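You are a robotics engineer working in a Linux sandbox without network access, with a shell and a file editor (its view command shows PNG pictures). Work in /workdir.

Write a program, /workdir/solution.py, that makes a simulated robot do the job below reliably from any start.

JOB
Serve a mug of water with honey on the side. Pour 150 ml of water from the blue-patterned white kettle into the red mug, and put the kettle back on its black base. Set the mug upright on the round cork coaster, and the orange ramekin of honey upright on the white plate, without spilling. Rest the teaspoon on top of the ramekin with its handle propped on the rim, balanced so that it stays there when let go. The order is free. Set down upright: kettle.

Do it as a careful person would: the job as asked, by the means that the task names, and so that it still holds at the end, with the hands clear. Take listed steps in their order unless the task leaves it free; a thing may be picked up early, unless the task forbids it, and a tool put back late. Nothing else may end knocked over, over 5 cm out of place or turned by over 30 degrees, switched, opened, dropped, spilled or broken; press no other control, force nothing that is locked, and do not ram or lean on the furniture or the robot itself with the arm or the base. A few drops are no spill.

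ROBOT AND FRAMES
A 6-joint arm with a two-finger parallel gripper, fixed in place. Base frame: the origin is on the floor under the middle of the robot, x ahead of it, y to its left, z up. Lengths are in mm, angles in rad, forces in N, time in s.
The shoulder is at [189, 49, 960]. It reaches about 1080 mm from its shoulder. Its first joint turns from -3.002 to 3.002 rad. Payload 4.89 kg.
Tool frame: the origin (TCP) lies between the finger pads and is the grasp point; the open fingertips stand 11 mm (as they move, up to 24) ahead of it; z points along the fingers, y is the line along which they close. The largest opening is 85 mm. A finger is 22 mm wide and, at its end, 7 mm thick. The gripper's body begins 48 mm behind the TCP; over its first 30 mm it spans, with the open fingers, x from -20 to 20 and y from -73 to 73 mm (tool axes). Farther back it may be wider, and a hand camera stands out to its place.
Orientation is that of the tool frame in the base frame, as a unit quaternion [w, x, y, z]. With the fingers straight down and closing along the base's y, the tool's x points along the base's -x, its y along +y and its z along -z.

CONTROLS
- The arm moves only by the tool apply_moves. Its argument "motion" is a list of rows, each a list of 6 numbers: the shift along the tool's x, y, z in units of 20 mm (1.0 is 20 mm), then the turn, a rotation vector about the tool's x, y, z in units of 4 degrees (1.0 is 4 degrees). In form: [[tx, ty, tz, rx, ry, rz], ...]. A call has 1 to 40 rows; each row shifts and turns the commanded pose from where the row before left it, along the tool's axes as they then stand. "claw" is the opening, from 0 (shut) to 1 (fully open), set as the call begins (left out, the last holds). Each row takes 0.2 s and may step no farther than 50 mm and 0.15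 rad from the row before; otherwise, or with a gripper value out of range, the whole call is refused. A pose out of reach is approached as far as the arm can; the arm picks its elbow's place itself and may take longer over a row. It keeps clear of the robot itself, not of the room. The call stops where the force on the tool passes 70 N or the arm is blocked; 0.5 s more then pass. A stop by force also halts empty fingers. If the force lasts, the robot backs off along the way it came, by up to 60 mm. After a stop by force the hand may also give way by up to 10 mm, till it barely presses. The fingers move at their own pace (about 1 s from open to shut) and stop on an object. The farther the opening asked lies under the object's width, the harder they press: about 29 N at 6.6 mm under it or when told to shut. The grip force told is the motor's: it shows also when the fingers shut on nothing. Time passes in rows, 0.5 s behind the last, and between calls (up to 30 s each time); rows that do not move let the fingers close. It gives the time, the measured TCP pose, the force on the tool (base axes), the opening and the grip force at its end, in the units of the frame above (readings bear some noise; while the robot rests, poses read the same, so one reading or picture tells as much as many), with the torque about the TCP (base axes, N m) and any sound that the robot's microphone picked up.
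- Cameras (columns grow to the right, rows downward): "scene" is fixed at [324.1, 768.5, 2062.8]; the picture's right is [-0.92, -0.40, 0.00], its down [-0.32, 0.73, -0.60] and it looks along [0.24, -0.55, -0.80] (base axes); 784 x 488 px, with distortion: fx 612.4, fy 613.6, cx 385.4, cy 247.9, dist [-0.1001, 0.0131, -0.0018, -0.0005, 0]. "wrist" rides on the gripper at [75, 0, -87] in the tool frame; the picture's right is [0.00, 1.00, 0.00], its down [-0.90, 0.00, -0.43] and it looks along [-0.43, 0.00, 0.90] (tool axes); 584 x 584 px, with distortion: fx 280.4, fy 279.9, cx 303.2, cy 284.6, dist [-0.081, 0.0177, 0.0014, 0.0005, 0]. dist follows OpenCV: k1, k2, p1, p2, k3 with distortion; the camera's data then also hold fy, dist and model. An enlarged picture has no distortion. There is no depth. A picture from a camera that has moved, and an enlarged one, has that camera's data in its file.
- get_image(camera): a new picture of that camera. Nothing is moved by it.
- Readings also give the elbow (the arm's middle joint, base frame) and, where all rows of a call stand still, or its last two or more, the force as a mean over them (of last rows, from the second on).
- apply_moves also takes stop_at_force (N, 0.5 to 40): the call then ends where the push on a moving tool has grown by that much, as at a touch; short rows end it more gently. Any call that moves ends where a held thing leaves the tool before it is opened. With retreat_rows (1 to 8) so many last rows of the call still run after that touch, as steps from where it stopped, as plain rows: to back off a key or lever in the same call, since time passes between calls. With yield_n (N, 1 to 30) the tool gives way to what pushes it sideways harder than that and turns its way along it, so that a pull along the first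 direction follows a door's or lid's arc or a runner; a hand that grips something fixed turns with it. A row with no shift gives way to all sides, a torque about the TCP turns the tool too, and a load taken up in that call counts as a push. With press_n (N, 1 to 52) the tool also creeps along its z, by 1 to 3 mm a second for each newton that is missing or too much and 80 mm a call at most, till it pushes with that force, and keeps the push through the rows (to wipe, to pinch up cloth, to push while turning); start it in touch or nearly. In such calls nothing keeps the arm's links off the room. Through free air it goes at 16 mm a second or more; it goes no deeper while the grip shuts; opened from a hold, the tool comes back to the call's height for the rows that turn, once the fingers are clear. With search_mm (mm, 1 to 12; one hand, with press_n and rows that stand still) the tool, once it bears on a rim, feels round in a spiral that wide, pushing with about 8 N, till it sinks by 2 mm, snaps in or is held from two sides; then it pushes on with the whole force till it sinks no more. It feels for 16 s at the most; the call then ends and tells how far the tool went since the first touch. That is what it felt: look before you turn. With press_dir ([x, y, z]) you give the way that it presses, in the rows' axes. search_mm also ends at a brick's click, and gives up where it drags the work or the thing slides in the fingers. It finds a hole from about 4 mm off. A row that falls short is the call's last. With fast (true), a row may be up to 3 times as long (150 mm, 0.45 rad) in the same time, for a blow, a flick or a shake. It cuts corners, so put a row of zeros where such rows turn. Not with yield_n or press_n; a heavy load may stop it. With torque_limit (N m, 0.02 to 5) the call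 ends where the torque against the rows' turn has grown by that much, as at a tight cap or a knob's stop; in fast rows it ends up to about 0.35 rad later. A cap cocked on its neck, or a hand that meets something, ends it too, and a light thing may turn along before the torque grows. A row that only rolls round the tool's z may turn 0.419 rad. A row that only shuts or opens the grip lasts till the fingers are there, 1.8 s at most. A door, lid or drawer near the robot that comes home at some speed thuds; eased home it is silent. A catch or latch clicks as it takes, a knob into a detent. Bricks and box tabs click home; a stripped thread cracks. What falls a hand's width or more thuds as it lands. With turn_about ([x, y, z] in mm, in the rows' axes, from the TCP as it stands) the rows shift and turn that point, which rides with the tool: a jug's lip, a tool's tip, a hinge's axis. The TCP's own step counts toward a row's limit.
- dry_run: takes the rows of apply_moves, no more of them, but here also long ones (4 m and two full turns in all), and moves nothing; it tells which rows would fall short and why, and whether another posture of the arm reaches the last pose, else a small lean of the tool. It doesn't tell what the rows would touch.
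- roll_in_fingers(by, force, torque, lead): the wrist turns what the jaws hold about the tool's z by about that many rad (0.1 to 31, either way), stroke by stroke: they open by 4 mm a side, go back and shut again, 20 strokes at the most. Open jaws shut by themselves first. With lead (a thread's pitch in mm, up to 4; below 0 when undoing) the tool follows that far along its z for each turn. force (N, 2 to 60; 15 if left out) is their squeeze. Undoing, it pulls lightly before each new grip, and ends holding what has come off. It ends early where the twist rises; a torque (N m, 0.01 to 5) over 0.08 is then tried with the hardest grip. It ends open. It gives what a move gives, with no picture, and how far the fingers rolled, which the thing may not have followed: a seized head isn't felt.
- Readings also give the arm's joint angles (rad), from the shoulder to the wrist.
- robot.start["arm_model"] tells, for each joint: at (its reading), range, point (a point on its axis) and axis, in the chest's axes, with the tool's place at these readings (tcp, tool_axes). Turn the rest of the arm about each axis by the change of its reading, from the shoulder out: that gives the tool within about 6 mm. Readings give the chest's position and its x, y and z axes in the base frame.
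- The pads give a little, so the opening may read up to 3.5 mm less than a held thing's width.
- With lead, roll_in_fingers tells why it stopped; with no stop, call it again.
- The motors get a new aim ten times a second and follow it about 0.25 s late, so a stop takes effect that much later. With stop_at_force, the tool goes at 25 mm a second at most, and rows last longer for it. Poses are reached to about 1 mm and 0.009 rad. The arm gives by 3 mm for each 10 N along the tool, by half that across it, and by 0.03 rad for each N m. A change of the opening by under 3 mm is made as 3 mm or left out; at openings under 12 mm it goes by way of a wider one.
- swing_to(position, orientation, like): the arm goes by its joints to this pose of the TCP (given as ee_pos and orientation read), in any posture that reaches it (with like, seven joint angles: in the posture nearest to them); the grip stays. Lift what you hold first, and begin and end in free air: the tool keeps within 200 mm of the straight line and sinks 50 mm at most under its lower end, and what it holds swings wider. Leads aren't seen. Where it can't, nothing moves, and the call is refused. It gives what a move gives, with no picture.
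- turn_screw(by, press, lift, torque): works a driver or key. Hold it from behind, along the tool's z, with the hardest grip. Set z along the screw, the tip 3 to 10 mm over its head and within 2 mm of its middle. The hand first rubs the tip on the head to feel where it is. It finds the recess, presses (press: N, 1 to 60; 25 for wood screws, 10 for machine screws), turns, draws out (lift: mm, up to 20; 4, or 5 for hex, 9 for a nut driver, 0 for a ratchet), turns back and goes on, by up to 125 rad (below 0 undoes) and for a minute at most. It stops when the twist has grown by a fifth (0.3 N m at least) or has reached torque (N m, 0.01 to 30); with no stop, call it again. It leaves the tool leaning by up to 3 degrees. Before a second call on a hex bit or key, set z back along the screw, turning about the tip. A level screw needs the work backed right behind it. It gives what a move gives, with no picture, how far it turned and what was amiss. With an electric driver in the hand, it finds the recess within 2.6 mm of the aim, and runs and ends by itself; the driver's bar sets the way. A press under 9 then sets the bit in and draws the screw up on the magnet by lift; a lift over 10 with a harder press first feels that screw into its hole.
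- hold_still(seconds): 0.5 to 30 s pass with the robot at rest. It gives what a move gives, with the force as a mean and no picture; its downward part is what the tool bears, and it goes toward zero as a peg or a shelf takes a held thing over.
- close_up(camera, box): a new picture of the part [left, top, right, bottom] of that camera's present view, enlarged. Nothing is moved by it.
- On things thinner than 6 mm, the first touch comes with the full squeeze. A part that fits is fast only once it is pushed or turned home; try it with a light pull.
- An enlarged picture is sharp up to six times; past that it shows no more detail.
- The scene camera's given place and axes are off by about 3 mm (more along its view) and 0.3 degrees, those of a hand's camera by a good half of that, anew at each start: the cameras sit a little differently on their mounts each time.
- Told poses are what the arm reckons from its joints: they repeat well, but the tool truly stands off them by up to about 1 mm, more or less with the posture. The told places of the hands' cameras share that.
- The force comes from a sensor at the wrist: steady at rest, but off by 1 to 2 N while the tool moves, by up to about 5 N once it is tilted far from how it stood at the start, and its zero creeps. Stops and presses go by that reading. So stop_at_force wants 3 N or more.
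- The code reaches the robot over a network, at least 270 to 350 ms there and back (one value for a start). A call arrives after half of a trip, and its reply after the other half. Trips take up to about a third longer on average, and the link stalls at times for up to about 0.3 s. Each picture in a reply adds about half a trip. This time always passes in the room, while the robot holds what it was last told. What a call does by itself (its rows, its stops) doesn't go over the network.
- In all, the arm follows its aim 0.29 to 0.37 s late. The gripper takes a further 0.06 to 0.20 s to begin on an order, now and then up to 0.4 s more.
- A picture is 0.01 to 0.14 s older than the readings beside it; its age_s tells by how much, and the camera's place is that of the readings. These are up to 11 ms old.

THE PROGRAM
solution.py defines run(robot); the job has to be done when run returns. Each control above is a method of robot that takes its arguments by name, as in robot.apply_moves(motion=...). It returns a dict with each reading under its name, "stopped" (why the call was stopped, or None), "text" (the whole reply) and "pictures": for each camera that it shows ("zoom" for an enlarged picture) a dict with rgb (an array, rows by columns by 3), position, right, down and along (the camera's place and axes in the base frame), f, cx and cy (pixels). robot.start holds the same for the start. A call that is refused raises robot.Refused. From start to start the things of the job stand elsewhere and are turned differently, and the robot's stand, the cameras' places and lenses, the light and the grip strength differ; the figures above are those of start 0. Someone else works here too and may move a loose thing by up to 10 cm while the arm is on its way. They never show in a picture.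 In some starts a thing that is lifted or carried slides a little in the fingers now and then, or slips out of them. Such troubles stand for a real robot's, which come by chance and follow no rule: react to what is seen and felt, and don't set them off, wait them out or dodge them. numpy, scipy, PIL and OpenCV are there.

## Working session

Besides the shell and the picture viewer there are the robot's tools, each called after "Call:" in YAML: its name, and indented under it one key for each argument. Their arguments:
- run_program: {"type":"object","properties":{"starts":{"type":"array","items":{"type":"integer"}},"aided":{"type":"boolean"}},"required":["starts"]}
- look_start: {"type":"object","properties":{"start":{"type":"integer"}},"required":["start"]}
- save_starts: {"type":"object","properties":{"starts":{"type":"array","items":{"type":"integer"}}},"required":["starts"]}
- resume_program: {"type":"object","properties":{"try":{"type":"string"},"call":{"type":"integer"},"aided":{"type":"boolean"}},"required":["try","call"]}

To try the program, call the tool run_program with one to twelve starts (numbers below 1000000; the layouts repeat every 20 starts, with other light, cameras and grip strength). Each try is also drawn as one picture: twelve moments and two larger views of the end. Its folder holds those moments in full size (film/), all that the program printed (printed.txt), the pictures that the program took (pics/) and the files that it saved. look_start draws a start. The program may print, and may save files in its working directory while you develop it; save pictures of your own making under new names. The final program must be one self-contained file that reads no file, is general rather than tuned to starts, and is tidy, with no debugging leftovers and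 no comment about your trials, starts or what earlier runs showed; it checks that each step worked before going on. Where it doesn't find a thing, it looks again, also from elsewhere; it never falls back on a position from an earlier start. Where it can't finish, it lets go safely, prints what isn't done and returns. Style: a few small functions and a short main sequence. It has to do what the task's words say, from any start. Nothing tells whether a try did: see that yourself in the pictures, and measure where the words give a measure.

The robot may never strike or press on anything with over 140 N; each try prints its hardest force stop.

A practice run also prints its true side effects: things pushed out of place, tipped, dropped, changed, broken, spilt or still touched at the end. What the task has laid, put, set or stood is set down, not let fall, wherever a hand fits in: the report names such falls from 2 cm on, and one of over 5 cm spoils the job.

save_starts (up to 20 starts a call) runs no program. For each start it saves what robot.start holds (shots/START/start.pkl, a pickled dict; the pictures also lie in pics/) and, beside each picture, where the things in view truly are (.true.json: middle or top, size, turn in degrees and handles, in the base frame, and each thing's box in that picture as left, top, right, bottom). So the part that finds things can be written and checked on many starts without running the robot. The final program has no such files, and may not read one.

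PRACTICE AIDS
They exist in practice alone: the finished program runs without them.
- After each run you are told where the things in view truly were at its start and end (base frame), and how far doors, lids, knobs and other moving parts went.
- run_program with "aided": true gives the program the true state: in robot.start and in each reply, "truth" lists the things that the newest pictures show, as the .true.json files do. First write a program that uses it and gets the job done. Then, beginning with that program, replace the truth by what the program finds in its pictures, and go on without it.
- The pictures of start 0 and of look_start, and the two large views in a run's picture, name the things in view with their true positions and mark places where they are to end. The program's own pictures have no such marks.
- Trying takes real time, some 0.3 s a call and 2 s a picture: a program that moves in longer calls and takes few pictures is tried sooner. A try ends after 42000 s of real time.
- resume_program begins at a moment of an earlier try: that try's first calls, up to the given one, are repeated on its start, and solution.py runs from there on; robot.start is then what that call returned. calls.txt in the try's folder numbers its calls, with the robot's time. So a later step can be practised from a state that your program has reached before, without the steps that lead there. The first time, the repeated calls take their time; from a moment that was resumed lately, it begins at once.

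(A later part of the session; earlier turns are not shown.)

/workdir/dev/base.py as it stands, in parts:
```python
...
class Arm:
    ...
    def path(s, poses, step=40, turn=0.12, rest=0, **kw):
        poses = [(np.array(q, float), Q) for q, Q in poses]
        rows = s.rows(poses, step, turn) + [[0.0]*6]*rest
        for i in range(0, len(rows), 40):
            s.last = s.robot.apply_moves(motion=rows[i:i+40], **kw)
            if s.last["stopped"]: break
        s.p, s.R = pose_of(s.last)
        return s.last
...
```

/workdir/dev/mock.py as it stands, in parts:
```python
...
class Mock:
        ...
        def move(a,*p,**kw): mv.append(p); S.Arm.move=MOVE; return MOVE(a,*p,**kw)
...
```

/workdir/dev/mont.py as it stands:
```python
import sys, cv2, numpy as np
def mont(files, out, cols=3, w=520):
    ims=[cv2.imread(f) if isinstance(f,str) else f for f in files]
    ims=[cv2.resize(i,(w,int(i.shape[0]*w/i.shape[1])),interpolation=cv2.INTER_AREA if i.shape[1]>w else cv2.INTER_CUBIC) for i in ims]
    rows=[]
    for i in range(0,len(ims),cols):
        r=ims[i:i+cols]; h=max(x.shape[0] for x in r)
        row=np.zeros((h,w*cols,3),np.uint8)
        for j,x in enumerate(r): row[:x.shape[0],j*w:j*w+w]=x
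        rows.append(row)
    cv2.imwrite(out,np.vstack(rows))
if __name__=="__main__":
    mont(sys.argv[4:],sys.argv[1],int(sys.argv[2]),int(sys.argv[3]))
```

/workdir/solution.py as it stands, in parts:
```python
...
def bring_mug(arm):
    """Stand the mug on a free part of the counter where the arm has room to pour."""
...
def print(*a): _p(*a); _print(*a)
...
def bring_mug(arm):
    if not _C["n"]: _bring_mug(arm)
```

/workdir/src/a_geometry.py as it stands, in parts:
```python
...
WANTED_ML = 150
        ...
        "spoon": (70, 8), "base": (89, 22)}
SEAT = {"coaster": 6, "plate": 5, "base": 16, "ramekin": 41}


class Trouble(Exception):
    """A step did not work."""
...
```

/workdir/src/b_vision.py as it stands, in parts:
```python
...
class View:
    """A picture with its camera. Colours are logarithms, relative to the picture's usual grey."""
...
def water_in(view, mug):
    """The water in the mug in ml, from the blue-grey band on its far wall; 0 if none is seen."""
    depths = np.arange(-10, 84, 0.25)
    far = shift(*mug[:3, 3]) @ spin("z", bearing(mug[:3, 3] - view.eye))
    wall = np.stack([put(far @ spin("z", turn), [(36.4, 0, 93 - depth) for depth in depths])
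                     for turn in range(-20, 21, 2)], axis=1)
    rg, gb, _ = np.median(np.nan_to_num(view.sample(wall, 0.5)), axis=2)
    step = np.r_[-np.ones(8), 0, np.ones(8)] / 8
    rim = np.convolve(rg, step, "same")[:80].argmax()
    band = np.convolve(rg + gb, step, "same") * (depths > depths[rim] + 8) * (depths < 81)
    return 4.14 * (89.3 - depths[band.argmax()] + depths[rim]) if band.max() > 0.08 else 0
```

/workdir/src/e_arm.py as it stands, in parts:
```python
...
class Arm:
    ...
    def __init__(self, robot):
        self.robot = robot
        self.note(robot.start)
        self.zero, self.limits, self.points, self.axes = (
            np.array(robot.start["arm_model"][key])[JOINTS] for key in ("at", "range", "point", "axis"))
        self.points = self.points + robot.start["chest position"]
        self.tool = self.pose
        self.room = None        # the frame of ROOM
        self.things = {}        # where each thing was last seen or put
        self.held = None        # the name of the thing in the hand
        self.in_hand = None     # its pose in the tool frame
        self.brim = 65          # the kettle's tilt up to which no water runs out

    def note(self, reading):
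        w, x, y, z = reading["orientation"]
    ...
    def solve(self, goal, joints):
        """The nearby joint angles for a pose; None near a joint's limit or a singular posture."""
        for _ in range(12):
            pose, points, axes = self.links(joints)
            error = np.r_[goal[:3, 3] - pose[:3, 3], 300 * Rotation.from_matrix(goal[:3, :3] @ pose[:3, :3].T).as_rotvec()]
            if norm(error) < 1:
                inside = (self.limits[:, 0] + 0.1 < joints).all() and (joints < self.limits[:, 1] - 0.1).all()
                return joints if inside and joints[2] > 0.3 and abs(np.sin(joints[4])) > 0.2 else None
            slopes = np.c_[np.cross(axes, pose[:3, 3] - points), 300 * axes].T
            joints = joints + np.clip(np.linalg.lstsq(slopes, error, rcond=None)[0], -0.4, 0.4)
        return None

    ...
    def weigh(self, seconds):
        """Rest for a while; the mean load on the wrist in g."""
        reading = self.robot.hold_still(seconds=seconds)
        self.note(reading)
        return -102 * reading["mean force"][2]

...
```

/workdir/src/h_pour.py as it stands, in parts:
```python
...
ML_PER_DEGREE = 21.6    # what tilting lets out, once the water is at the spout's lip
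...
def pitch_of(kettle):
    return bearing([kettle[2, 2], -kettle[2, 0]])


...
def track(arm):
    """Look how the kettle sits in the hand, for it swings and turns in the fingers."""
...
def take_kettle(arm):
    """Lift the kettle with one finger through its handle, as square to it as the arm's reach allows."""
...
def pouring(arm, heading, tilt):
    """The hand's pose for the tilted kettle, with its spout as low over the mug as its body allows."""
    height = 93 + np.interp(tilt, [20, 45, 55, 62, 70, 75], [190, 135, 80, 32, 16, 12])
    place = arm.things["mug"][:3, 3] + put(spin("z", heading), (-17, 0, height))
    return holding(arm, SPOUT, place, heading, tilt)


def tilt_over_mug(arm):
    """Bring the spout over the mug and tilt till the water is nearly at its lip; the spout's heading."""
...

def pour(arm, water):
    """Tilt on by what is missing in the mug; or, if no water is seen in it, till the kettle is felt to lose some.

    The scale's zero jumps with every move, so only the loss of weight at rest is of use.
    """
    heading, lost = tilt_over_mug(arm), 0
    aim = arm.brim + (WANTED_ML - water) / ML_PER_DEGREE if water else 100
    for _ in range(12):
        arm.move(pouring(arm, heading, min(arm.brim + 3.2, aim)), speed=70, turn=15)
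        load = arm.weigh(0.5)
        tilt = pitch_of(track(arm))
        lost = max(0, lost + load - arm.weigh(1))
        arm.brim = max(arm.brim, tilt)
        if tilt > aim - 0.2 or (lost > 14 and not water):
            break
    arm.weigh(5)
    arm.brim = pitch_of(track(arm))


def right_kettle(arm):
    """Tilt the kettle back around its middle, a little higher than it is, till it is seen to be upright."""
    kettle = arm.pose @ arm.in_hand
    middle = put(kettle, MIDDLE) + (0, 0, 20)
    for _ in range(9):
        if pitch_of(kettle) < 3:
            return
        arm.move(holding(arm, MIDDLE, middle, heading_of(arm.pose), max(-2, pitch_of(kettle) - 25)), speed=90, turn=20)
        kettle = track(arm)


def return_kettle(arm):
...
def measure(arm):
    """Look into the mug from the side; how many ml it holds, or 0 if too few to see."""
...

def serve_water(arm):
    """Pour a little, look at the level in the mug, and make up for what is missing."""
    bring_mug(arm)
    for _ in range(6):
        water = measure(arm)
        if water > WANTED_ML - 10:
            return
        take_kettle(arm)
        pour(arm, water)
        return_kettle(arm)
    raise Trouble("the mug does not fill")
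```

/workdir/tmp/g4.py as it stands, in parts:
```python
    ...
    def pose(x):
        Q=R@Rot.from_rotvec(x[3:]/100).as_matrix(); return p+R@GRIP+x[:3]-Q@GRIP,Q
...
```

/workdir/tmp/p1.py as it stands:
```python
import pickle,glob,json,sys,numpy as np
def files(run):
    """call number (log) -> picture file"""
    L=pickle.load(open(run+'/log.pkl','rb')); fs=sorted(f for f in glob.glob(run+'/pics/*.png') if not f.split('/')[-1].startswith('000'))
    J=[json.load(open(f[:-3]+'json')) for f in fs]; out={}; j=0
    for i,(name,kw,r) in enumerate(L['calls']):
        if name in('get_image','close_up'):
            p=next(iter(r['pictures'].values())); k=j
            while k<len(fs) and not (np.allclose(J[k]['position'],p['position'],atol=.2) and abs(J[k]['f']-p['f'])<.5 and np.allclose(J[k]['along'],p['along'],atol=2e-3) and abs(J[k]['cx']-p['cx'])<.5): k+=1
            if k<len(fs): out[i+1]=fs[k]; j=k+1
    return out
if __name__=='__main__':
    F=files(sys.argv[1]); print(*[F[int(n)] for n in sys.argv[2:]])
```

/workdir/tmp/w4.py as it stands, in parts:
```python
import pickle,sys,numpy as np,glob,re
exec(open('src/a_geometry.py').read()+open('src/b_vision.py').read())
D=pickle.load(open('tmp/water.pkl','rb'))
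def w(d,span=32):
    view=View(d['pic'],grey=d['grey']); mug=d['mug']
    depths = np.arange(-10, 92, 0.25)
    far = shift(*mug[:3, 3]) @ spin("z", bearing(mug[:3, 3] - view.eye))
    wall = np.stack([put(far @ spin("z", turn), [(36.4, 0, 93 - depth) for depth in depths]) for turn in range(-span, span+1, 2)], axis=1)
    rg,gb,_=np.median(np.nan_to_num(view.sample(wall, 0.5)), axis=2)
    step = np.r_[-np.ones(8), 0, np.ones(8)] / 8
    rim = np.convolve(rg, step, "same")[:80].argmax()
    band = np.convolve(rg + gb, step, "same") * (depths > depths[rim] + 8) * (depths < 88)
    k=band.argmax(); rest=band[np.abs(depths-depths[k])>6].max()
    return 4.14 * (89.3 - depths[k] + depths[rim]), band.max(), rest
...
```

```bash
cd /workdir; cat src/c_spoon.py src/f_find.py src/g_carry.py; awk '$1>=374' runs/022_start202/log.txt | cut -c1-200
```

```text
def edge_map(view, near, z, cells, grain):
    """Sharp edges in a level plane, as complex numbers of twice their direction."""
    fine = int(round(grain / 0.5))
    light = view.from_above(near, z, cells * fine, 0.5)[2]
    slope = np.nan_to_num(np.dstack(np.gradient(cv2.GaussianBlur(light, (0, 0), 0.6))))
    slope = (slope - cv2.GaussianBlur(slope, (0, 0), 8)) @ [1j, 1]
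    edges = slope ** 2 / (np.abs(slope) ** 2 + 0.015 ** 2)
    edges = cv2.GaussianBlur(np.dstack([edges.real, edges.imag]), (0, 0), 0.4 + 0.5 * fine)
    return edges[::fine, ::fine] @ np.array([1, 1j], np.complex64)


def spoon_outline():
    """The sides of the handle and the quarters of the bowl, as their height, their points and the way these face."""
    x = np.linspace(-64, 4, 10)
    lines = [(2.3, x + 1j * np.interp(x, [-66, 6], [5.7, 2.9]), -np.ones(10))]
    for angles in np.linspace(0.15, 1.0, 6), np.linspace(1.3, 2.75, 7):
        facing = np.exp(2j * np.arctan2(19.3 * np.sin(angles), 13.3 * np.cos(angles)))
        lines.append((7.5, 50 + 19.3 * np.cos(angles) + 13.3j * np.sin(angles), facing))
    return lines + [(z, points.conj(), facing.conj()) for z, points, facing in lines]


def best_spoon(view, near, reach, grain, yaws):
    """The pose in which all parts of the spoon's outline meet edges, and how well they do."""
    cells, border = int(reach / grain), int(75 / grain)
    width = 2 * cells + 1
    maps = {z: edge_map(view, near, near[2] + z, cells + border, grain) for z in (2.3, 7.5)}

    def match(z, points, facing, turn):
        corners = np.round(points * turn / grain) + border * (1 + 1j)
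        weights = np.conj(facing * turn ** 2).astype(np.complex64)
        total = sum(maps[z][int(c.imag):, int(c.real):][:width, :width] * w for c, w in zip(corners, weights))
        return np.maximum(total.real / len(points), 0.02)

    best = (-1, 0, 0, 0)
    for yaw in yaws:
        score = np.prod([match(*line, np.exp(1j * np.radians(yaw))) for line in spoon_outline()], axis=0) ** (1 / 6)
        best = max(best, (score.max(), *np.unravel_index(score.argmax(), score.shape), yaw))
    score, row, column, yaw = best
    return shift(*(near + grain * np.array([column - cells, row - cells, 0]))) @ spin("z", yaw), score


# ---------------------------------------------------------------- finding things

LEAST_SCORE = {"mug": 0.3, "ramekin": 0.25, "coaster": 0.25, "plate": 0.3, "base": 0.3}

# Places, from the kettle's corner, over which the hand's camera covers the counter.
SWEEP = [(x, y) for y in (-160, 100) for x in (-580, -460, -340, -680, -220)] \
    + [(-640, -400), (-480, -400), (-500, 370), (-300, 370)]


def spot_spoon(view, near, reach):
    """The spoon mirrors its surroundings and looks much like the fork, so it is sought in enlarged parts of a view."""
    offsets, reach = ((-70, 70), 70) if reach > 70 else ((0,), reach)
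    for x, y in product(offsets, offsets):
        middle = near[:3, 3] + (x, y, 0)
        pose, score = best_spoon(view.enlarged(middle, reach + 65), middle, reach, 1.5, range(0, 360, 3))
        if score > 0.2:
            yaws = bearing(pose[:, 0]) + np.arange(-4, 4.1, 0.5)
            pose, score = best_spoon(view.enlarged(pose[:3, 3], 75), pose[:3, 3], 5, 0.5, yaws)
            if score > (0.55 if reach > 25 else 0.45):
                return pose
    return None


def spot(view, name, near, reach):
    """The thing's pose within reach of a place, if the picture shows it there."""
    if name == "spoon":
        return spot_spoon(view, near, reach)
    pose, _ = best_circle(view, name, near[:3, 3], reach, 1.5)
    pose, score = best_circle(view, name, pose[:3, 3], 5, 0.5)
    if score < LEAST_SCORE[name]:
        return None
    return pose @ spin("z", mug_turn(view, pose)) if name == "mug" else pose


def look_at(arm, name, near, slant=8):
    """Bring the hand's camera over a thing's place, so many degrees off the vertical, and take a picture."""
    top = shift(*near[:3, 3]) @ shift(0, 0, SIZE[name][1])
    arm.travel([top @ spin("z", outward(top) + turn) @ spin("y", 180 - slant - pitch) @ shift(0, 0, -distance)
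                @ spin("y", 8) @ shift(*-CAMERA)]
               for pitch, distance, turn in product((0, 20, 40), (290, 230), (0, 40, -40)))
    return arm.look()


def scene_guess(view, name):
    return best_circle(view, name, np.array([680, 0, COUNTER]), 480, 2)[0]


def places_to_look(arm, name):
    """Where the thing was last seen, where the scene camera has it, and then everywhere."""
    if name in arm.things:
        yield arm.things[name]
    if name in OUTLINE:
        yield scene_guess(arm.look("scene"), name)
    for x, y in SWEEP:
        yield shift(*arm.room[:2, 3] + (x, y) + np.random.uniform(-15, 15, 2), COUNTER)


def find(arm, name):
    for near in places_to_look(arm, name):
        pose = spot(look_at(arm, name, near), name, near, 140)
        if pose is not None and apart(pose, near) > 50:
            pose = spot(look_at(arm, name, pose), name, pose, 30)
        if pose is not None:
            arm.things[name] = pose
            return pose
    raise Trouble(f"the {name} is not to be seen")


def standing(kettle):
    """The nearest pose in which the kettle is upright at the height of its base."""
    return shift(*kettle[:2, 3], COUNTER + SEAT["base"]) @ spin("z", bearing(kettle[:, 0]))


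def spot_kettle(arm):
    """The kettle's pose, if the hand's camera shows its pattern and its handle."""
    view = arm.look()
    ray = bluest_ray(view)
    view = view.enlarged(view.eye + 500 * ray, 170)
    kettle = best_kettle(view, [standing(shift(*(view.eye + distance * ray))) @ spin("z", turn)
                                for distance, turn in product(range(400, 800, 50), (0, 12, 24))])
    if kettle is None:
        return None
    turns = [kettle @ spin("z", turn) for turn in range(0, 360, 36)]
    turns = [pose for pose in turns if pose[:3, 0] @ ray > -0.7]
    *_, (second, _), (best, pose) = sorted(((handle_seen(view, pose), pose) for pose in turns), key=lambda p: p[0])
    return standing(pose) if best > max(0.3, 1.25 * second) else None


def find_kettle(arm):
    """Find the kettle, and with it the corner of the room."""
    for y, turn in ((0, 0), (200, -20), (-150, 15), (0, 45), (0, -45)):
        pose = shift(0, y, 0) @ HUB @ spin("z", -turn) @ spin("y", -60)
        if arm.room is None:
            arm.move(pose, speed=200, gap=30)
        else:
            arm.travel([[pose]])
        kettle = spot_kettle(arm)
        if kettle is not None:
            arm.things["kettle"] = kettle
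            arm.room = shift(*kettle[:2, 3], 0) @ spin("z", 45)
            return
    raise Trouble("the kettle is not to be seen")


# ---------------------------------------------------------------- carrying the mug, the ramekin and the spoon

TURNS = (0, 30, -30, 60, -60, 85, -85)      # of the hand, from straight away from the robot
CARRY_HEIGHT = {"mug": 35, "ramekin": 43, "spoon": 66}
# How wide the fingers open for each thing, and how far they draw back to be clear of it.
OPEN = {"mug": (30, 55), "ramekin": (30, 45), "spoon": (20, 45), "kettle": (54, 70)}
RIM = {"mug": (38.3, 79, 0), "ramekin": (39.5, 41.5, 15)}       # radius and height of the pinch, lean of the wall
SPOON_SEAT = shift(-10.5, 0, 0)     # on the ramekin: the bowl on one side of the rim, the handle on the other


def grips(name, thing, pitches):
    """Poses of the hand astride a rim, away from any handle, or astride the spoon's neck."""
    if name == "spoon":
        ahead = np.cos(np.radians(bearing(thing[:, 0]) - outward(thing))) > 0
        for pitch, turn in product(pitches[:2], (0, 180) if ahead else (180, 0)):
            yield thing @ shift(16, 0, pitch / 5) @ spin("z", turn) @ spin("y", 180 - pitch) @ shift(0, 0, -25)
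        return
    radius, height, lean = RIM[name]
    for pitch, turn, side in product(pitches, TURNS, (1, -1)):
        pinch = shift(*thing[:3, 3]) @ spin("z", outward(thing) + turn) @ shift(0, side * radius, height + pitch / 9)
        if name != "mug" or (inv(thing) @ pinch)[0, 3] < 5:
            yield pinch @ spin("x", -side * lean) @ spin("y", 180 - pitch) @ shift(0, 0, -10)


def pick_up(arm, name, bound_for):
    """Take a thing from above; with the hand leaning outward where the arm has to reach far."""
    thing = find(arm, name)
    pitches = (0, 20, 35, 45, 55)[int(norm(bound_for[:2, 3] - FIRST_JOINT) > 830):]
    _, grip = arm.travel(([raised(grip, 52), grip] for grip in grips(name, thing, pitches)), touching=name, gap=30)
    now = spot(arm.look(), name, thing, 6)
    if now is None:
        raise Trouble(f"the {name} has moved")
    change = now @ inv(thing) if name == "spoon" else shift(*(now - thing)[:3, 3])
    arm.things[name], arm.held = change @ thing, name
    if name == "spoon":
        arm.move(raised(change @ grip, 10), touch=5, gap=20)
        arm.move(raised(change @ grip, -8), speed=8, touch=4)
        arm.move(raised(arm.pose, 2))
    else:
        arm.move(raised(change @ grip, 35))
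        arm.move(change @ grip, touch=6)
    if norm((inv(change @ grip) @ arm.pose)[:3, 3]) > 5:
        raise Trouble(f"the fingers did not get astride the {name}")
    arm.grip(0)
    arm.in_hand = inv(arm.pose) @ arm.things[name]
    arm.move(raised(arm.pose, COUNTER + CARRY_HEIGHT[name] - thing[2, 3]), speed=40)
    if not arm.gripping:
        raise Trouble(f"the {name} is not in the hand")


def ways_down(arm, place):
    """For each turn of the hand, its poses over a place and with the held thing standing there."""
    own_turn = bearing(-inv(arm.in_hand)[:, 0])
    for turn in TURNS:
        seat = SPOON_SEAT if arm.held == "spoon" else np.eye(4)
        down = shift(*place[:3, 3]) @ spin("z", outward(place) + turn - own_turn) @ seat @ inv(arm.in_hand)
        yield [raised(down, COUNTER + CARRY_HEIGHT[arm.held] - place[2, 3]), down]


def beside(arm, hand, place):
    """The hand's pose, shifted level till the camera sees a place past the thing that it holds."""
    ray = hand[:3, :3] @ [-0.1, -arm.in_hand[1, 3] / 130, 1]
    eye = put(hand, CAMERA)
    return shift(*(place[:3, 3] - eye - ray * (place[2, 3] - eye[2]) / ray[2])) @ hand


def carry_to(arm, support):
    """Carry the held thing over its support, following that by sight; the pose in which to set it down."""
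    rise = 0
    for _ in range(5):
        before = arm.things[support]
        place = raised(before, SEAT[support])
        _, over, down = arm.travel(([beside(arm, raised(over, rise), place), over, down]
                                    for over, down in ways_down(arm, place)), touching=support, speed=120)
        now = spot(arm.look(), support, before, 10 if rise == 0 else 130)
        if now is not None and apart(now, before) < 15:
            arm.things[support], change = now, shift(*(now - before)[:3, 3])
            arm.move(change @ over)
            return change @ down
        arm.things[support], rise = (before, rise + 70) if now is None else (now, 0)
    raise Trouble(f"the {support} is not to be seen")


def set_down(arm, down, force=4):
    """Lower the held thing till it is borne, and let go."""
    arm.move(raised(down, -10), speed=6 if arm.held == "spoon" else 12, touch=force)
    if not (arm.stopped and arm.gripping):
        raise Trouble(f"the {arm.held} was not felt to land")
    arm.things[arm.held] = down @ arm.in_hand
    release(arm)


def release(arm):
    gap, back = OPEN[arm.held]
    arm.grip(gap)
    arm.held = None
    arm.move(arm.pose @ shift(0, 0, -back), speed=70)


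def lies_on(arm, name, support):
    """Look whether the thing is in its place on the support."""
    view = look_at(arm, support, arm.things[support], slant=30 if support == "coaster" else 8)
    under = spot(view, support, arm.things[support], 12)
    thing = None if under is None else spot(view, name, raised(under, SEAT[support]), 25)
    if thing is None:
        return False
    arm.things[name], arm.things[support] = thing, under
    return apart(thing @ inv(SPOON_SEAT) if name == "spoon" else thing, under) < 10


def serve(arm, name, support):
    """Put a thing on its support, unless it is there."""
    if name in arm.things and apart(arm.things[name], arm.things[support]) < 30 and lies_on(arm, name, support):
        return
    pick_up(arm, name, find(arm, support))
    set_down(arm, carry_to(arm, support))
    if not lies_on(arm, name, support):
        raise Trouble(f"the {name} is not on the {support}")


def bring_mug(arm):
    """Stand the mug on a free part of the counter where the arm has room to pour."""
    others = [(find(arm, "coaster"), 48), (arm.things["ramekin"], 80), (arm.things["plate"], 125)]
    sites = [arm.room @ shift(x, y, COUNTER) for x, y in ((0, 470), (50, 500), (70, 430), (-50, 430), (40, 590))]
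    site = max(sites, key=lambda site: min(70, *(apart(site, other) - radius for other, radius in others)))
    if apart(find(arm, "mug"), site) > 50:
        pick_up(arm, "mug", site)
        set_down(arm, arm.travel(ways_down(arm, site), speed=120)[1])
        if apart(find(arm, "mug"), site) > 50:
            raise Trouble("the mug is not where it was put")
374 725.5 SCALE mug 508.7 sd 22.1
374 725.5 == carry_to wall 9312 ['coaster']
376 730.4 spot coaster 10 score 1.00 [540.1   2.6 915. ] err [-1.9 -0.4  0. ] tilt 0
377 733.1 == set_down wall 9336 []
378 736.6     apply_moves STOP stopped in row 13: the force on the tool changed by as much as was asked; the commanded pose now lies on the row's line, as far along as the tool got [540.7, 41.1, 1013.
382 742.6 spot coaster 12 score 0.51 [539.1   3.1 915. ] err [-2.9  0.1  0. ] tilt 0
382 742.6 spot mug 25 score 0.97 [540.    4.6 921. ] err [-0.5 -0.4  0. ] dyaw 1.2 tilt 0
382 742.6 lies_on mug coaster True
382 742.6 == serve wall 9362 ['ramekin', 'plate']
384 746.6 spot plate 12 score 0.90 [ 696.7 -386.6  915. ] err [-1.3  0.4  0. ] tilt 0
384 746.6 spot ramekin 25 score 1.00 [ 696.2 -384.6  920. ] err [-0.8  0.4  0. ] tilt 0
384 746.6 lies_on ramekin plate True
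384 746.6 == serve wall 9371 ['spoon', 'ramekin']
386 748.4 spot ramekin 140 score 1.00 [ 695.9 -384.3  920. ] err [-1.1  0.7  0. ] tilt 0
386 748.4 == pick_up wall 9375 ['spoon']
389 751.6    spoon 70 0.15 err [-230.3  -90.9    0. ] dyaw 124.0 tilt 0
390 751.6    spoon 70 0.33 err [-303.8  184.1    0. ] dyaw -104.0 tilt 0
391 751.6    spoon 5 0.37 err [-304.3  183.6    0. ] dyaw -102.0 tilt 0
392 751.6    spoon 70 0.32 err [-82.8 -50.4   0. ] dyaw -74.0 tilt 0
393 751.6    spoon 5 0.35 err [-82.3 -49.4   0. ] dyaw -74.0 tilt 0
394 751.6    spoon 70 0.17 err [-115.8  179.6    0. ] dyaw -161.0 tilt 0
394 751.6 spot spoon 140 score 0.17 None truth [680.0, -206.0, 919.0]
397 758.1    spoon 70 0.11 err [-207.   -95.9    0. ] dyaw -65.0 tilt 0
398 758.1    spoon 70 0.16 err [-109.5  179.1    0. ] dyaw -161.0 tilt 0
399 758.1    spoon 70 0.60 err [-1.   0.1  0. ] dyaw 1.0 tilt 0
400 758.1    spoon 5 0.77 err [-0.   0.1  0. ] dyaw 0.5 tilt 0
400 758.1 spot spoon 140 score 0.77 [ 680.  -205.9  915. ] err [-0.   0.1  0. ] dyaw 0.5 tilt 0
403 763.5    spoon 30 0.57 err [-0.   0.1  0. ] dyaw 1.0 tilt 0
404 763.5    spoon 5 0.71 err [-1.  -0.4  0. ] dyaw 1.0 tilt 0
404 763.5 spot spoon 30 score 0.71 [ 679.  -206.4  915. ] err [-1.  -0.4  0. ] dyaw 1.0 tilt 0
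407 768.0    spoon 6 0.55 err [0.5 1.1 0. ] dyaw 1.0 tilt 0
408 768.0    spoon 5 0.75 err [0.5 0.6 0. ] dyaw 1.0 tilt 0
408 768.0 spot spoon 6 score 0.75 [ 680.5 -205.4  915. ] err [0.5 0.6 0. ] dyaw 1.0 tilt 0
409 772.2     apply_moves  None [694.3, -197.8, 949.9] F [-1.1, 0.3, 0.2] gap 20.1 0.2 []
410 775.0     apply_moves STOP stopped in row 10: the force on the tool changed by as much as was asked; the commanded pose now lies on the row's line, as far along as the tool got [694.4, -197.7, 938
412 778.4     apply_moves  None [694.6, -197.6, 940.9] F [-0.9, 0.6, -0.1] gap 6.5 29.0 []
413 780.8     apply_moves STOP stopped in row 9: the held thing left the tool; the commanded pose is now the measured one [694.6, -197.5, 1000.8] F [-0.9, 0.6, 0.2] gap 0.0 23.1 []
413 780.8 Trouble: the arm fell short: stopped in row 9: the held thing left the tool; the commanded pose is now the measured one
415 784.8 == serve wall 9449 ['spoon', 'ramekin']
417 787.3 spot ramekin 140 score 0.91 [ 695.5 -384.2  920. ] err [-1.5  0.8  0. ] tilt 0
417 787.3 == pick_up wall 9453 ['spoon']
420 790.2    spoon 70 0.21 err [   9.5 -143.8    4. ] dyaw -2.0 tilt 177
421 790.2    spoon 5 0.23 err [  13.5 -141.3    4. ] dyaw -4.0 tilt 177
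422 790.2    spoon 70 0.59 err [-4.  -0.8  4. ] dyaw -176.0 tilt 177
423 790.2    spoon 5 0.68 err [-3.  -0.3  4. ] dyaw -177.5 tilt 177
423 790.2 spot spoon 140 score 0.68 [ 667.  -181.3  915. ] err [-3.  -0.3  4. ] dyaw -177.5 tilt 177
426 796.4    spoon 6 0.62 err [-4.5 -1.8  4. ] dyaw -179.0 tilt 177
427 796.4    spoon 5 0.79 err [-4.  -2.3  4. ] dyaw -179.5 tilt 177
427 796.4 spot spoon 6 score 0.79 [ 666.  -183.3  915. ] err [-4.  -2.3  4. ] dyaw -179.5 tilt 177
428 800.6     apply_moves  None [678.8, -172.6, 950.3] F [-0.7, 0.3, 0.1] gap 20.1 0.0 []
429 803.6     apply_moves STOP stopped in row 11: the force on the tool changed by as much as was asked; the commanded pose now lies on the row's line, as far along as the tool got [677.6, -173.2, 938
431 807.2     apply_moves  None [677.6, -173.0, 941.1] F [-0.9, 0.2, 0.2] gap 6.8 28.0 []
432 810.0 == carry_to wall 9491 ['ramekin']
434 813.0 spot ramekin 10 score 0.96 [ 696.  -384.7  920. ] err [-1.   0.3  0. ] tilt 0
435 815.1 == set_down wall 9503 []
436 820.3     apply_moves STOP stopped in row 22: the force on the tool changed by as much as was asked; the commanded pose now lies on the row's line, as far along as the tool got [699.8, -380.8, 985
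440 826.0 spot ramekin 12 score 0.85 [ 696.1 -384.2  920. ] err [-0.9  0.8  0. ] tilt 0
441 826.0    spoon 25 0.41 err [-0.9  0.3  6. ] dyaw -179.0 tilt 178
442 826.0    spoon 5 0.58 err [-2.4 -0.2  6. ] dyaw -180.0 tilt 178
442 826.0 spot spoon 25 score 0.58 [ 688.6 -386.2  961. ] err [-2.4 -0.2  6. ] dyaw -180.0 tilt 178
442 826.0 lies_on spoon ramekin True
443 830.6 Done
```

```bash
cd /workdir; ls runs/022_start202 runs/022_start202/film; python3 dev/mont.py tmp/a.png 2 600 $(python3 tmp/p1.py runs/022_start202 442) $(ls runs/022_start203/pics/*zoom.png | tail -1)
```

```text
runs/022_start202:
calls.txt
film
film.png
log.pkl
log.txt
pics
printed.txt
solution.py

runs/022_start202/film:
00_0s.png
01_43s.png
02_69s.png
03_113s.png
04_159s.png
05_200s.png
06_291s.png
07_358s.png
08_480s.png
09_644s.png
10_716s.png
11_831s.png
```

View /workdir/tmp/a.png

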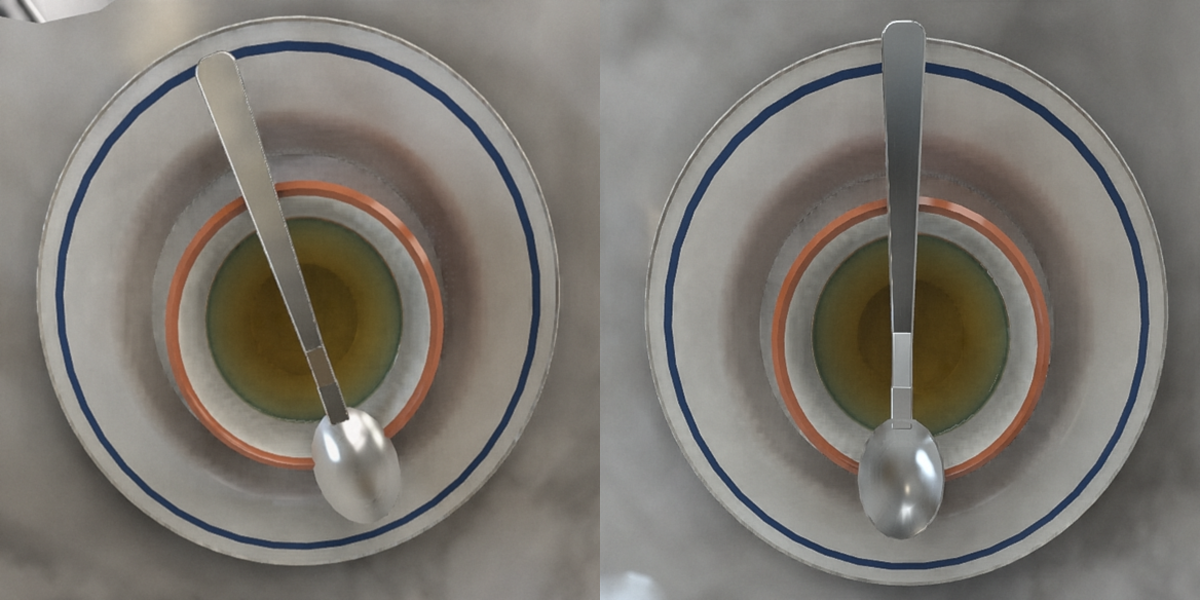

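```bash
cd /workdir; cp -r src src_old4; python3 - <<'EOF'
import re
def sub(f,a,b):
    s=open(f).read(); assert s.count(a)==1,(f,a,s.count(a)); open(f,'w').write(s.replace(a,b))
sub('src/b_vision.py','''    depths = np.arange(-10, 84, 0.25)''','''    depths = np.arange(-10, 92, 0.25)''')
sub('src/b_vision.py','''for turn in range(-20, 21, 2)], axis=1)''','''for turn in range(-36, 37, 2)], axis=1)''')
sub('src/b_vision.py','''    rim = np.convolve(rg, step, "same")[:80].argmax()
    band = np.convolve(rg + gb, step, "same") * (depths > depths[rim] + 8) * (depths < 81)
    return 4.14 * (89.3 - depths[band.argmax()] + depths[rim]) if band.max() > 0.08 else 0
''','''    rim = depths[np.convolve(rg, step, "same")[:80].argmax()]
    band = np.convolve(rg + gb, step, "same") * (depths > rim + 8) * (depths < 88)
    water = ML_PER_MM * (MUG_DEPTH - depths[band.argmax()] + rim)
    return water if band.max() > np.interp(water, [40, 120], [0.025, 0.05]) else 0      # shallow water is faint
''')
sub('src/a_geometry.py','''SEAT = {"coaster": 6, "plate": 5, "base": 16, "ramekin": 41}
''','''SEAT = {"coaster": 6, "plate": 5, "base": 16, "ramekin": 41}
MUG_DEPTH, ML_PER_MM = 89.3, 4.14
''')
sub('src/e_arm.py','''        self.brim = 65          # the kettle's tilt up to which no water runs out
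''','''        self.brim = 65          # the kettle's tilt up to which no water runs out
        self.pours = 0          # how often it has poured
''')
sub('src/e_arm.py','''            error = np.r_[goal[:3, 3] - pose[:3, 3], 300 * Rotation.from_matrix(goal[:3, :3] @ pose[:3, :3].T).as_rotvec()]
''','''            turn = Rotation.from_matrix(goal[:3, :3] @ pose[:3, :3].T).as_rotvec()
            error = np.r_[goal[:3, 3] - pose[:3, 3], 300 * turn]
''')
s=open('src/h_pour.py').read()
a=s.index('def pour(arm, water):'); b=s.index('def right_kettle')
s=s[:a]+'''def pour(arm, aim):
    """Tilt on to so many degrees; or, with no aim, till the kettle is felt to lose some water.

    The scale's zero jumps with every move, so only the loss of weight at rest is of use.
    """
    heading, lost, most = tilt_over_mug(arm), 0, aim or 100
    for _ in range(12):
        arm.move(pouring(arm, heading, min(arm.brim + 3.2, most)), speed=70, turn=15)
        load = arm.weigh(0.5)
        tilt = pitch_of(track(arm))
        lost = max(0, lost + load - arm.weigh(1))
        arm.brim = max(arm.brim, tilt)
        if tilt > most - 0.2 or (lost > 14 and not aim):
            break
    arm.weigh(5)
    arm.brim = pitch_of(track(arm))
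    arm.pours += 1


'''+s[b:]
a=s.index('def serve_water(arm):')
s=s[:a]+'''def serve_water(arm):
    """Pour a little, look at the level in the mug, and make up for what is missing."""
    bring_mug(arm)
    aim = None
    for _ in range(6):
        water = measure(arm)
        print(f"The mug holds {water:.0f} ml")
        if water > WANTED_ML - 9:
            return
        if water:
            needed = arm.brim + (WANTED_ML - water) / ML_PER_DEGREE
            aim = (needed + (aim or needed)) / 2        # no pour can be undone, so two estimates are averaged
        elif aim or arm.pours > 1:
            raise Trouble("no water is to be seen in the mug")
        take_kettle(arm)
        pour(arm, aim)
        return_kettle(arm)
    raise Trouble("the mug does not fill")


'''
open('src/h_pour.py','w').write(s)
EOF
cat dev/build.py; python3 dev/build.py; awk 'length>120{print FILENAME": "FNR": "length}' solution.py; python3 -m pyflakes solution.py 2>&1 | head; cat > tmp/w7.py <<'EOF'
import pickle,sys,numpy as np
sys.path.insert(0,'.'); from solution import *
D=pickle.load(open('tmp/water.pkl','rb'))
print([(d['water'],round(water_in(View(d['pic'],grey=d['grey']),d['mug']))) for d in D])
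EOF
python3 tmp/w7.py; sed -n 1,200p dev/mock.py
```

```text
import sys,glob
src=''.join(open(f).read() for f in sorted(glob.glob('/workdir/src/*.py')))
for extra in sys.argv[1:]: src+='\n\n'+open(extra).read()
open('/workdir/solution.py','w').write(src); print(len(src.split('\n')),'lines')
1066 lines
python3.13: No module named pyflakes
[(0.0, 0), (157.5, 158), (0.0, 0), (156.5, 156), (0.0, 0), (155.5, 154), (0.0, 0), (171.0, 171), (0.0, 0), (194.8, 195), (0.0, 0), (193.8, 194), (0.0, 0), (185.5, 184), (0.0, 0), (179.3, 179), (0.0, 0), (186.5, 187), (0.0, 0), (173.1, 173), (0.0, 0), (135.8, 136), (153.4, 154), (0.0, 0), (162.7, 163), (0.0, 0), (57.1, 56), (124.4, 124), (159.6, 160), (159.6, 160), (159.6, 160), (179.3, 178), (0.0, 0), (0.0, 32), (118.2, 118), (142.0, 142), (142.0, 142), (142.0, 142), (167.9, 168), (0.0, 0), (0.0, 67), (119.2, 119), (163.7, 163), (163.7, 164), (162.7, 163), (179.3, 180), (0.0, 0), (0.0, 41), (95.4, 95), (150.3, 150), (149.2, 149), (150.3, 149), (167.9, 169), (0.0, 0), (0.0, 60), (125.4, 123), (144.1, 144), (145.1, 144), (145.1, 145), (166.8, 167), (0.0, 0), (61.3, 61), (146.1, 146), (146.1, 146), (147.2, 146), (160.6, 161), (0.0, 0), (0.0, 89), (212.4, 212), (211.3, 211), (212.4, 211), (227.9, 228), (0.0, 0), (46.8, 46), (134.8, 134), (160.6, 161), (160.6, 161), (160.6, 161), (177.2, 176), (0.0, 0), (0.0, 74), (121.3, 120), (163.7, 164), (162.7, 164), (162.7, 164), (184.4, 183), (0.0, 0), (83.0, 81), (147.2, 146), (147.2, 147), (147.2, 146), (171.0, 171), (0.0, 0), (93.4, 93), (150.3, 150), (151.3, 150), (150.3, 150), (164.8, 165), (0.0, 0), (107.8, 108), (146.1, 146), (146.1, 146), (146.1, 146), (166.8, 166)]
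"""Kinematic stand-in for the robot, with perfect sight, to test the planner and the logic."""
import sys,pickle,time,glob,types
sys.path.insert(0,'/workdir/tmp')
from lay import layout
S=types.ModuleType('S'); exec(''.join(open(f).read() for f in sorted(glob.glob('/workdir/src/*.py'))),S.__dict__)
S2=types.ModuleType('S2'); exec(''.join(open(f).read() for f in sorted(glob.glob('/workdir/src/*.py'))).replace('joints[2] > 0.3','joints[2] > 0.05'),S2.__dict__)
import numpy as np
from scipy.spatial.transform import Rotation
np.set_printoptions(suppress=True,precision=1,linewidth=200)
shift,spin,inv,norm=S.shift,S.spin,S.inv,S.norm
class Refused(Exception): pass
class Mock:
    Refused=Refused
    def __init__(s,i,moves=None):
        s.start=pickle.load(open(f'/workdir/shots/{i}/start.pkl','rb')); s.k=S2.Arm(s); s.least=(9,''); s.pose=s.k.pose; s.q=s.k.joints
        s.T={k:shift(*c)@spin('z',y) for k,(c,y) in layout(i).items()}; s.T['base']=S.raised(s.T['kettle'],-16)
        for k,d in (moves or {}).items(): s.T[k]=shift(*d,0)@s.T[k]
        s.t=0; s.gap=85; s.held=None; s.ml=0; s.pics=0; s.calls=0; s.onset=65+i%8
    def reply(s,stopped=None):
        x,y,z,w=Rotation.from_matrix(s.pose[:3,:3]).as_quat(); s.calls+=1
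        return {'orientation':[w,x,y,z],'ee_pos':s.pose[:3,3],'joint angles':np.insert(s.q,2,0),'finger_gap':s.gap,'finger_force':29*(s.gap<10 or bool(s.held)),'stopped':stopped,'time':s.t,'mean force':[0,0,(-15.2+s.ml/102)*(s.held=='kettle')]}
    def tick(s,dt):
        s.t+=dt
        if s.held=='kettle':
            h=max(0,21*(S.tilt_of(s.T['kettle'])-s.onset)-s.ml); s.ml+=h*(1-np.exp(-dt/3.5))
    def floor(s,n):
        z=915
        for k,r in (('coaster',48),('plate',50),('base',20),('ramekin',30)):
            if k!=n and S.apart(s.T[k],s.T[n])<r and (k!='ramekin' or n=='spoon'): z=max(z,s.T[k][2,3]+S.SEAT[k])
        return z
    def apply_moves(s,motion,claw=None,stop_at_force=None):
        assert len(motion)<=40
        if claw is not None:
            s.gap=claw*85
            if claw>0: s.held=None; s.T['kettle']=S.standing(s.T['kettle'])
            else:
                n=min(('mug','ramekin','spoon','kettle'),key=lambda n:abs(norm((inv(s.T[n])@s.pose)[:3,3])-{'mug':97,'ramekin':66,'spoon':30,'kettle':168}[n]))
                s.phi=0; s.held=n; s.inh=inv(s.pose)@s.T[n]; s.gap=35 if n=='kettle' else 4
        s.tick(.3)
        for r in motion:
            assert norm(r[:3])*20<=50 and np.radians(norm(r[3:])*4)<=.15
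            d=shift(*np.array(r[:3])*20); d[:3,:3]=Rotation.from_rotvec(np.array(r[3:])*4,degrees=True).as_matrix()
            s.pose=s.pose@d; q=s.k.solve(s.pose,s.q)
            if q is None: print('   MOCK: near a limit',s.q,s.pose[:3,3]); return s.reply('limit')
            s.q=q; s.least=min(s.least,(round(float(q[2]),2),sys._getframe(2).f_code.co_name)); s.tick(max(.2,norm(r[:3])*20/25) if stop_at_force else .2)
            if s.held: s.T[s.held]=s.pose@s.inh
            if s.held=='kettle' and s.phi==0 and 936<s.T['kettle'][2,3]<960:
                d=S.heading_of(s.pose)-3-S.bearing(s.T['kettle'][:,0]); c=s.pose[:3,3]; s.T['kettle']=shift(*c)@spin('z',d)@shift(*-c)@s.T['kettle']; s.inh=inv(s.pose)@s.T['kettle']
            if s.held=='kettle' and 'slip' in sys.argv:
                roll=S.tilt_of(s.T['kettle']); s.phi=getattr(s,'phi',0)
                lo=np.interp(roll,[35,55,68],[0,14,29]); hi=np.interp(roll,[0,30,62],[-3,14,29]); want=s.phi+.5*(np.clip(s.phi,min(lo,hi),max(lo,hi))-s.phi)
                s.inh=spin('z',want-s.phi)@s.inh; s.phi=want
            if stop_at_force and ((s.held and s.T[s.held][2,3]<s.floor(s.held)) or s.pose[2,3]<938.5): s.tick(.5); return s.reply('touch')
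        s.tick(.5); return s.reply()
    def swing_to(s,position,orientation,like):
        s.q=np.array(like)[S.JOINTS]; s.pose=s.k.links(s.q)[0]; s.tick(3.5); return s.reply()
    def hold_still(s,seconds):
        s.tick(.6+seconds/2); r=s.reply(); s.tick(.25+seconds/2); r['time']=s.t; return r
def go(i,moves=None,verbose=False):
    m=Mock(i,moves); log=[]
    def look(arm,*a,**k): m.pics+=1; m.tick(.4); return types.SimpleNamespace(enlarged=lambda *a:None)
    S.Arm.look=look
    S.scene_guess=lambda v,n: shift(*m.T[n][:2,3]+[9,-8],915)
    def spot(v,n,near,reach):
        if np.abs((m.T[n]-near)[:2,3]).max()>reach: return None
        return shift(*m.T[n][:2,3],near[2,3])@spin('z',S.bearing(m.T[n][:,0]) if n in('mug','spoon') else 0)
    S.spot=spot; S.spot_kettle=lambda arm:m.T['kettle']; S.best_kettle=lambda v,g,*a:m.T['kettle']; S.water_in=lambda v,p:m.ml*(m.ml>34); S.sharpened=lambda v,k,p:k; S.best_circle=lambda v,n,*a:(m.T[n],1)
    def travel(arm,options,touching=None,**k):
        options=list(options); t0=time.time(); risks={}
        def risk(a,route,then,t): r=RISK(a,route,then,t); risks[id(route[-1]),len(route),round(route[0][2,3])]=r; return r
        S.Arm.risk=risk; mv=[]
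        def move(a,*p,**kw): mv.append(p); S.Arm.move=MOVE; return MOVE(a,*p,**kw)
        S.Arm.move=move
        try: out=TRAVEL(arm,options,touching,**k)
        finally: S.Arm.move=MOVE
        p=mv[0]; rank=[j for j,o in enumerate(options) if o[0] is out[0]][0]; r=risks[id(p[-1]),len(p),round(p[0][2,3])]
        f=sys._getframe(1); who=f.f_code.co_name+':'+str(f.f_locals.get('name',arm.held))
        log.append((who,rank,len(p),r,time.time()-t0))
        if verbose: print('  %6.1f %-22s rank %d route %d (z %.0f) risk %.1f  to %s  q %s  %.1fs'%(m.t,who,rank,len(p),p[0][2,3],r,out[0][:3,3],np.round(arm.joints,2),time.time()-t0))
        return out
    S.Arm.travel=travel
    S.run(m)
    print(i,m.least,'time %.0f calls %d pics %d ml %.0f plan %.0fs'%(m.t,m.calls,m.pics,m.ml,sum(l[4] for l in log)),' '.join('%s[r%d,%d,%.0f]'%l[:4] for l in log if l[3]>3 or l[2]>1 or 'kettle:' in l[0] and l[1]))
TRAVEL,RISK,MOVE=S.Arm.travel,S.Arm.risk,S.Arm.move
if __name__=='__main__':
    ids=[int(a) for a in sys.argv[1:] if a.isdigit()]
    for i in ids or range(20): go(i,verbose='v' in sys.argv)
```

```bash
cd /workdir; sed -i 's/elif aim or arm.pours > 1:/elif aim or arm.pours > 2:/' src/h_pour.py; python3 dev/mock.py 0 3 7 12 slip | uniq -c | cut -c1-200; python3 dev/build.py dev/log.py
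```

```text
      1 The mug holds 0 ml
      1 The mug holds 44 ml
      1 The mug holds 145 ml
      1 Done
      1 0 (0.44, 'move') time 370 calls 150 pics 85 ml 145 plan 1s 
      1 The mug holds 0 ml
      1 The mug holds 62 ml
      1 The mug holds 145 ml
      1 Done
      1 3 (0.37, 'move') time 370 calls 150 pics 85 ml 145 plan 2s 
      1 The mug holds 0 ml
      1 The mug holds 107 ml
      1 The mug holds 147 ml
      1 Done
      1 7 (0.32, 'move') time 377 calls 152 pics 86 ml 147 plan 3s take_kettle:None[r3,1,0] peek:mug[r0,3,0] return_kettle:kettle[r2,1,0] take_kettle:None[r1,1,0]
      1 The mug holds 0 ml
      1 The mug holds 104 ml
      1 The mug holds 149 ml
      1 Done
      1 12 (0.32, 'move') time 388 calls 152 pics 85 ml 149 plan 5s take_kettle:None[r3,1,0] peek:mug[r0,3,0] peek:base[r0,3,0] return_kettle:kettle[r2,1,0] take_kettle:None[r1,1,0] peek:mug[r0,3,0]
1138 lines
```

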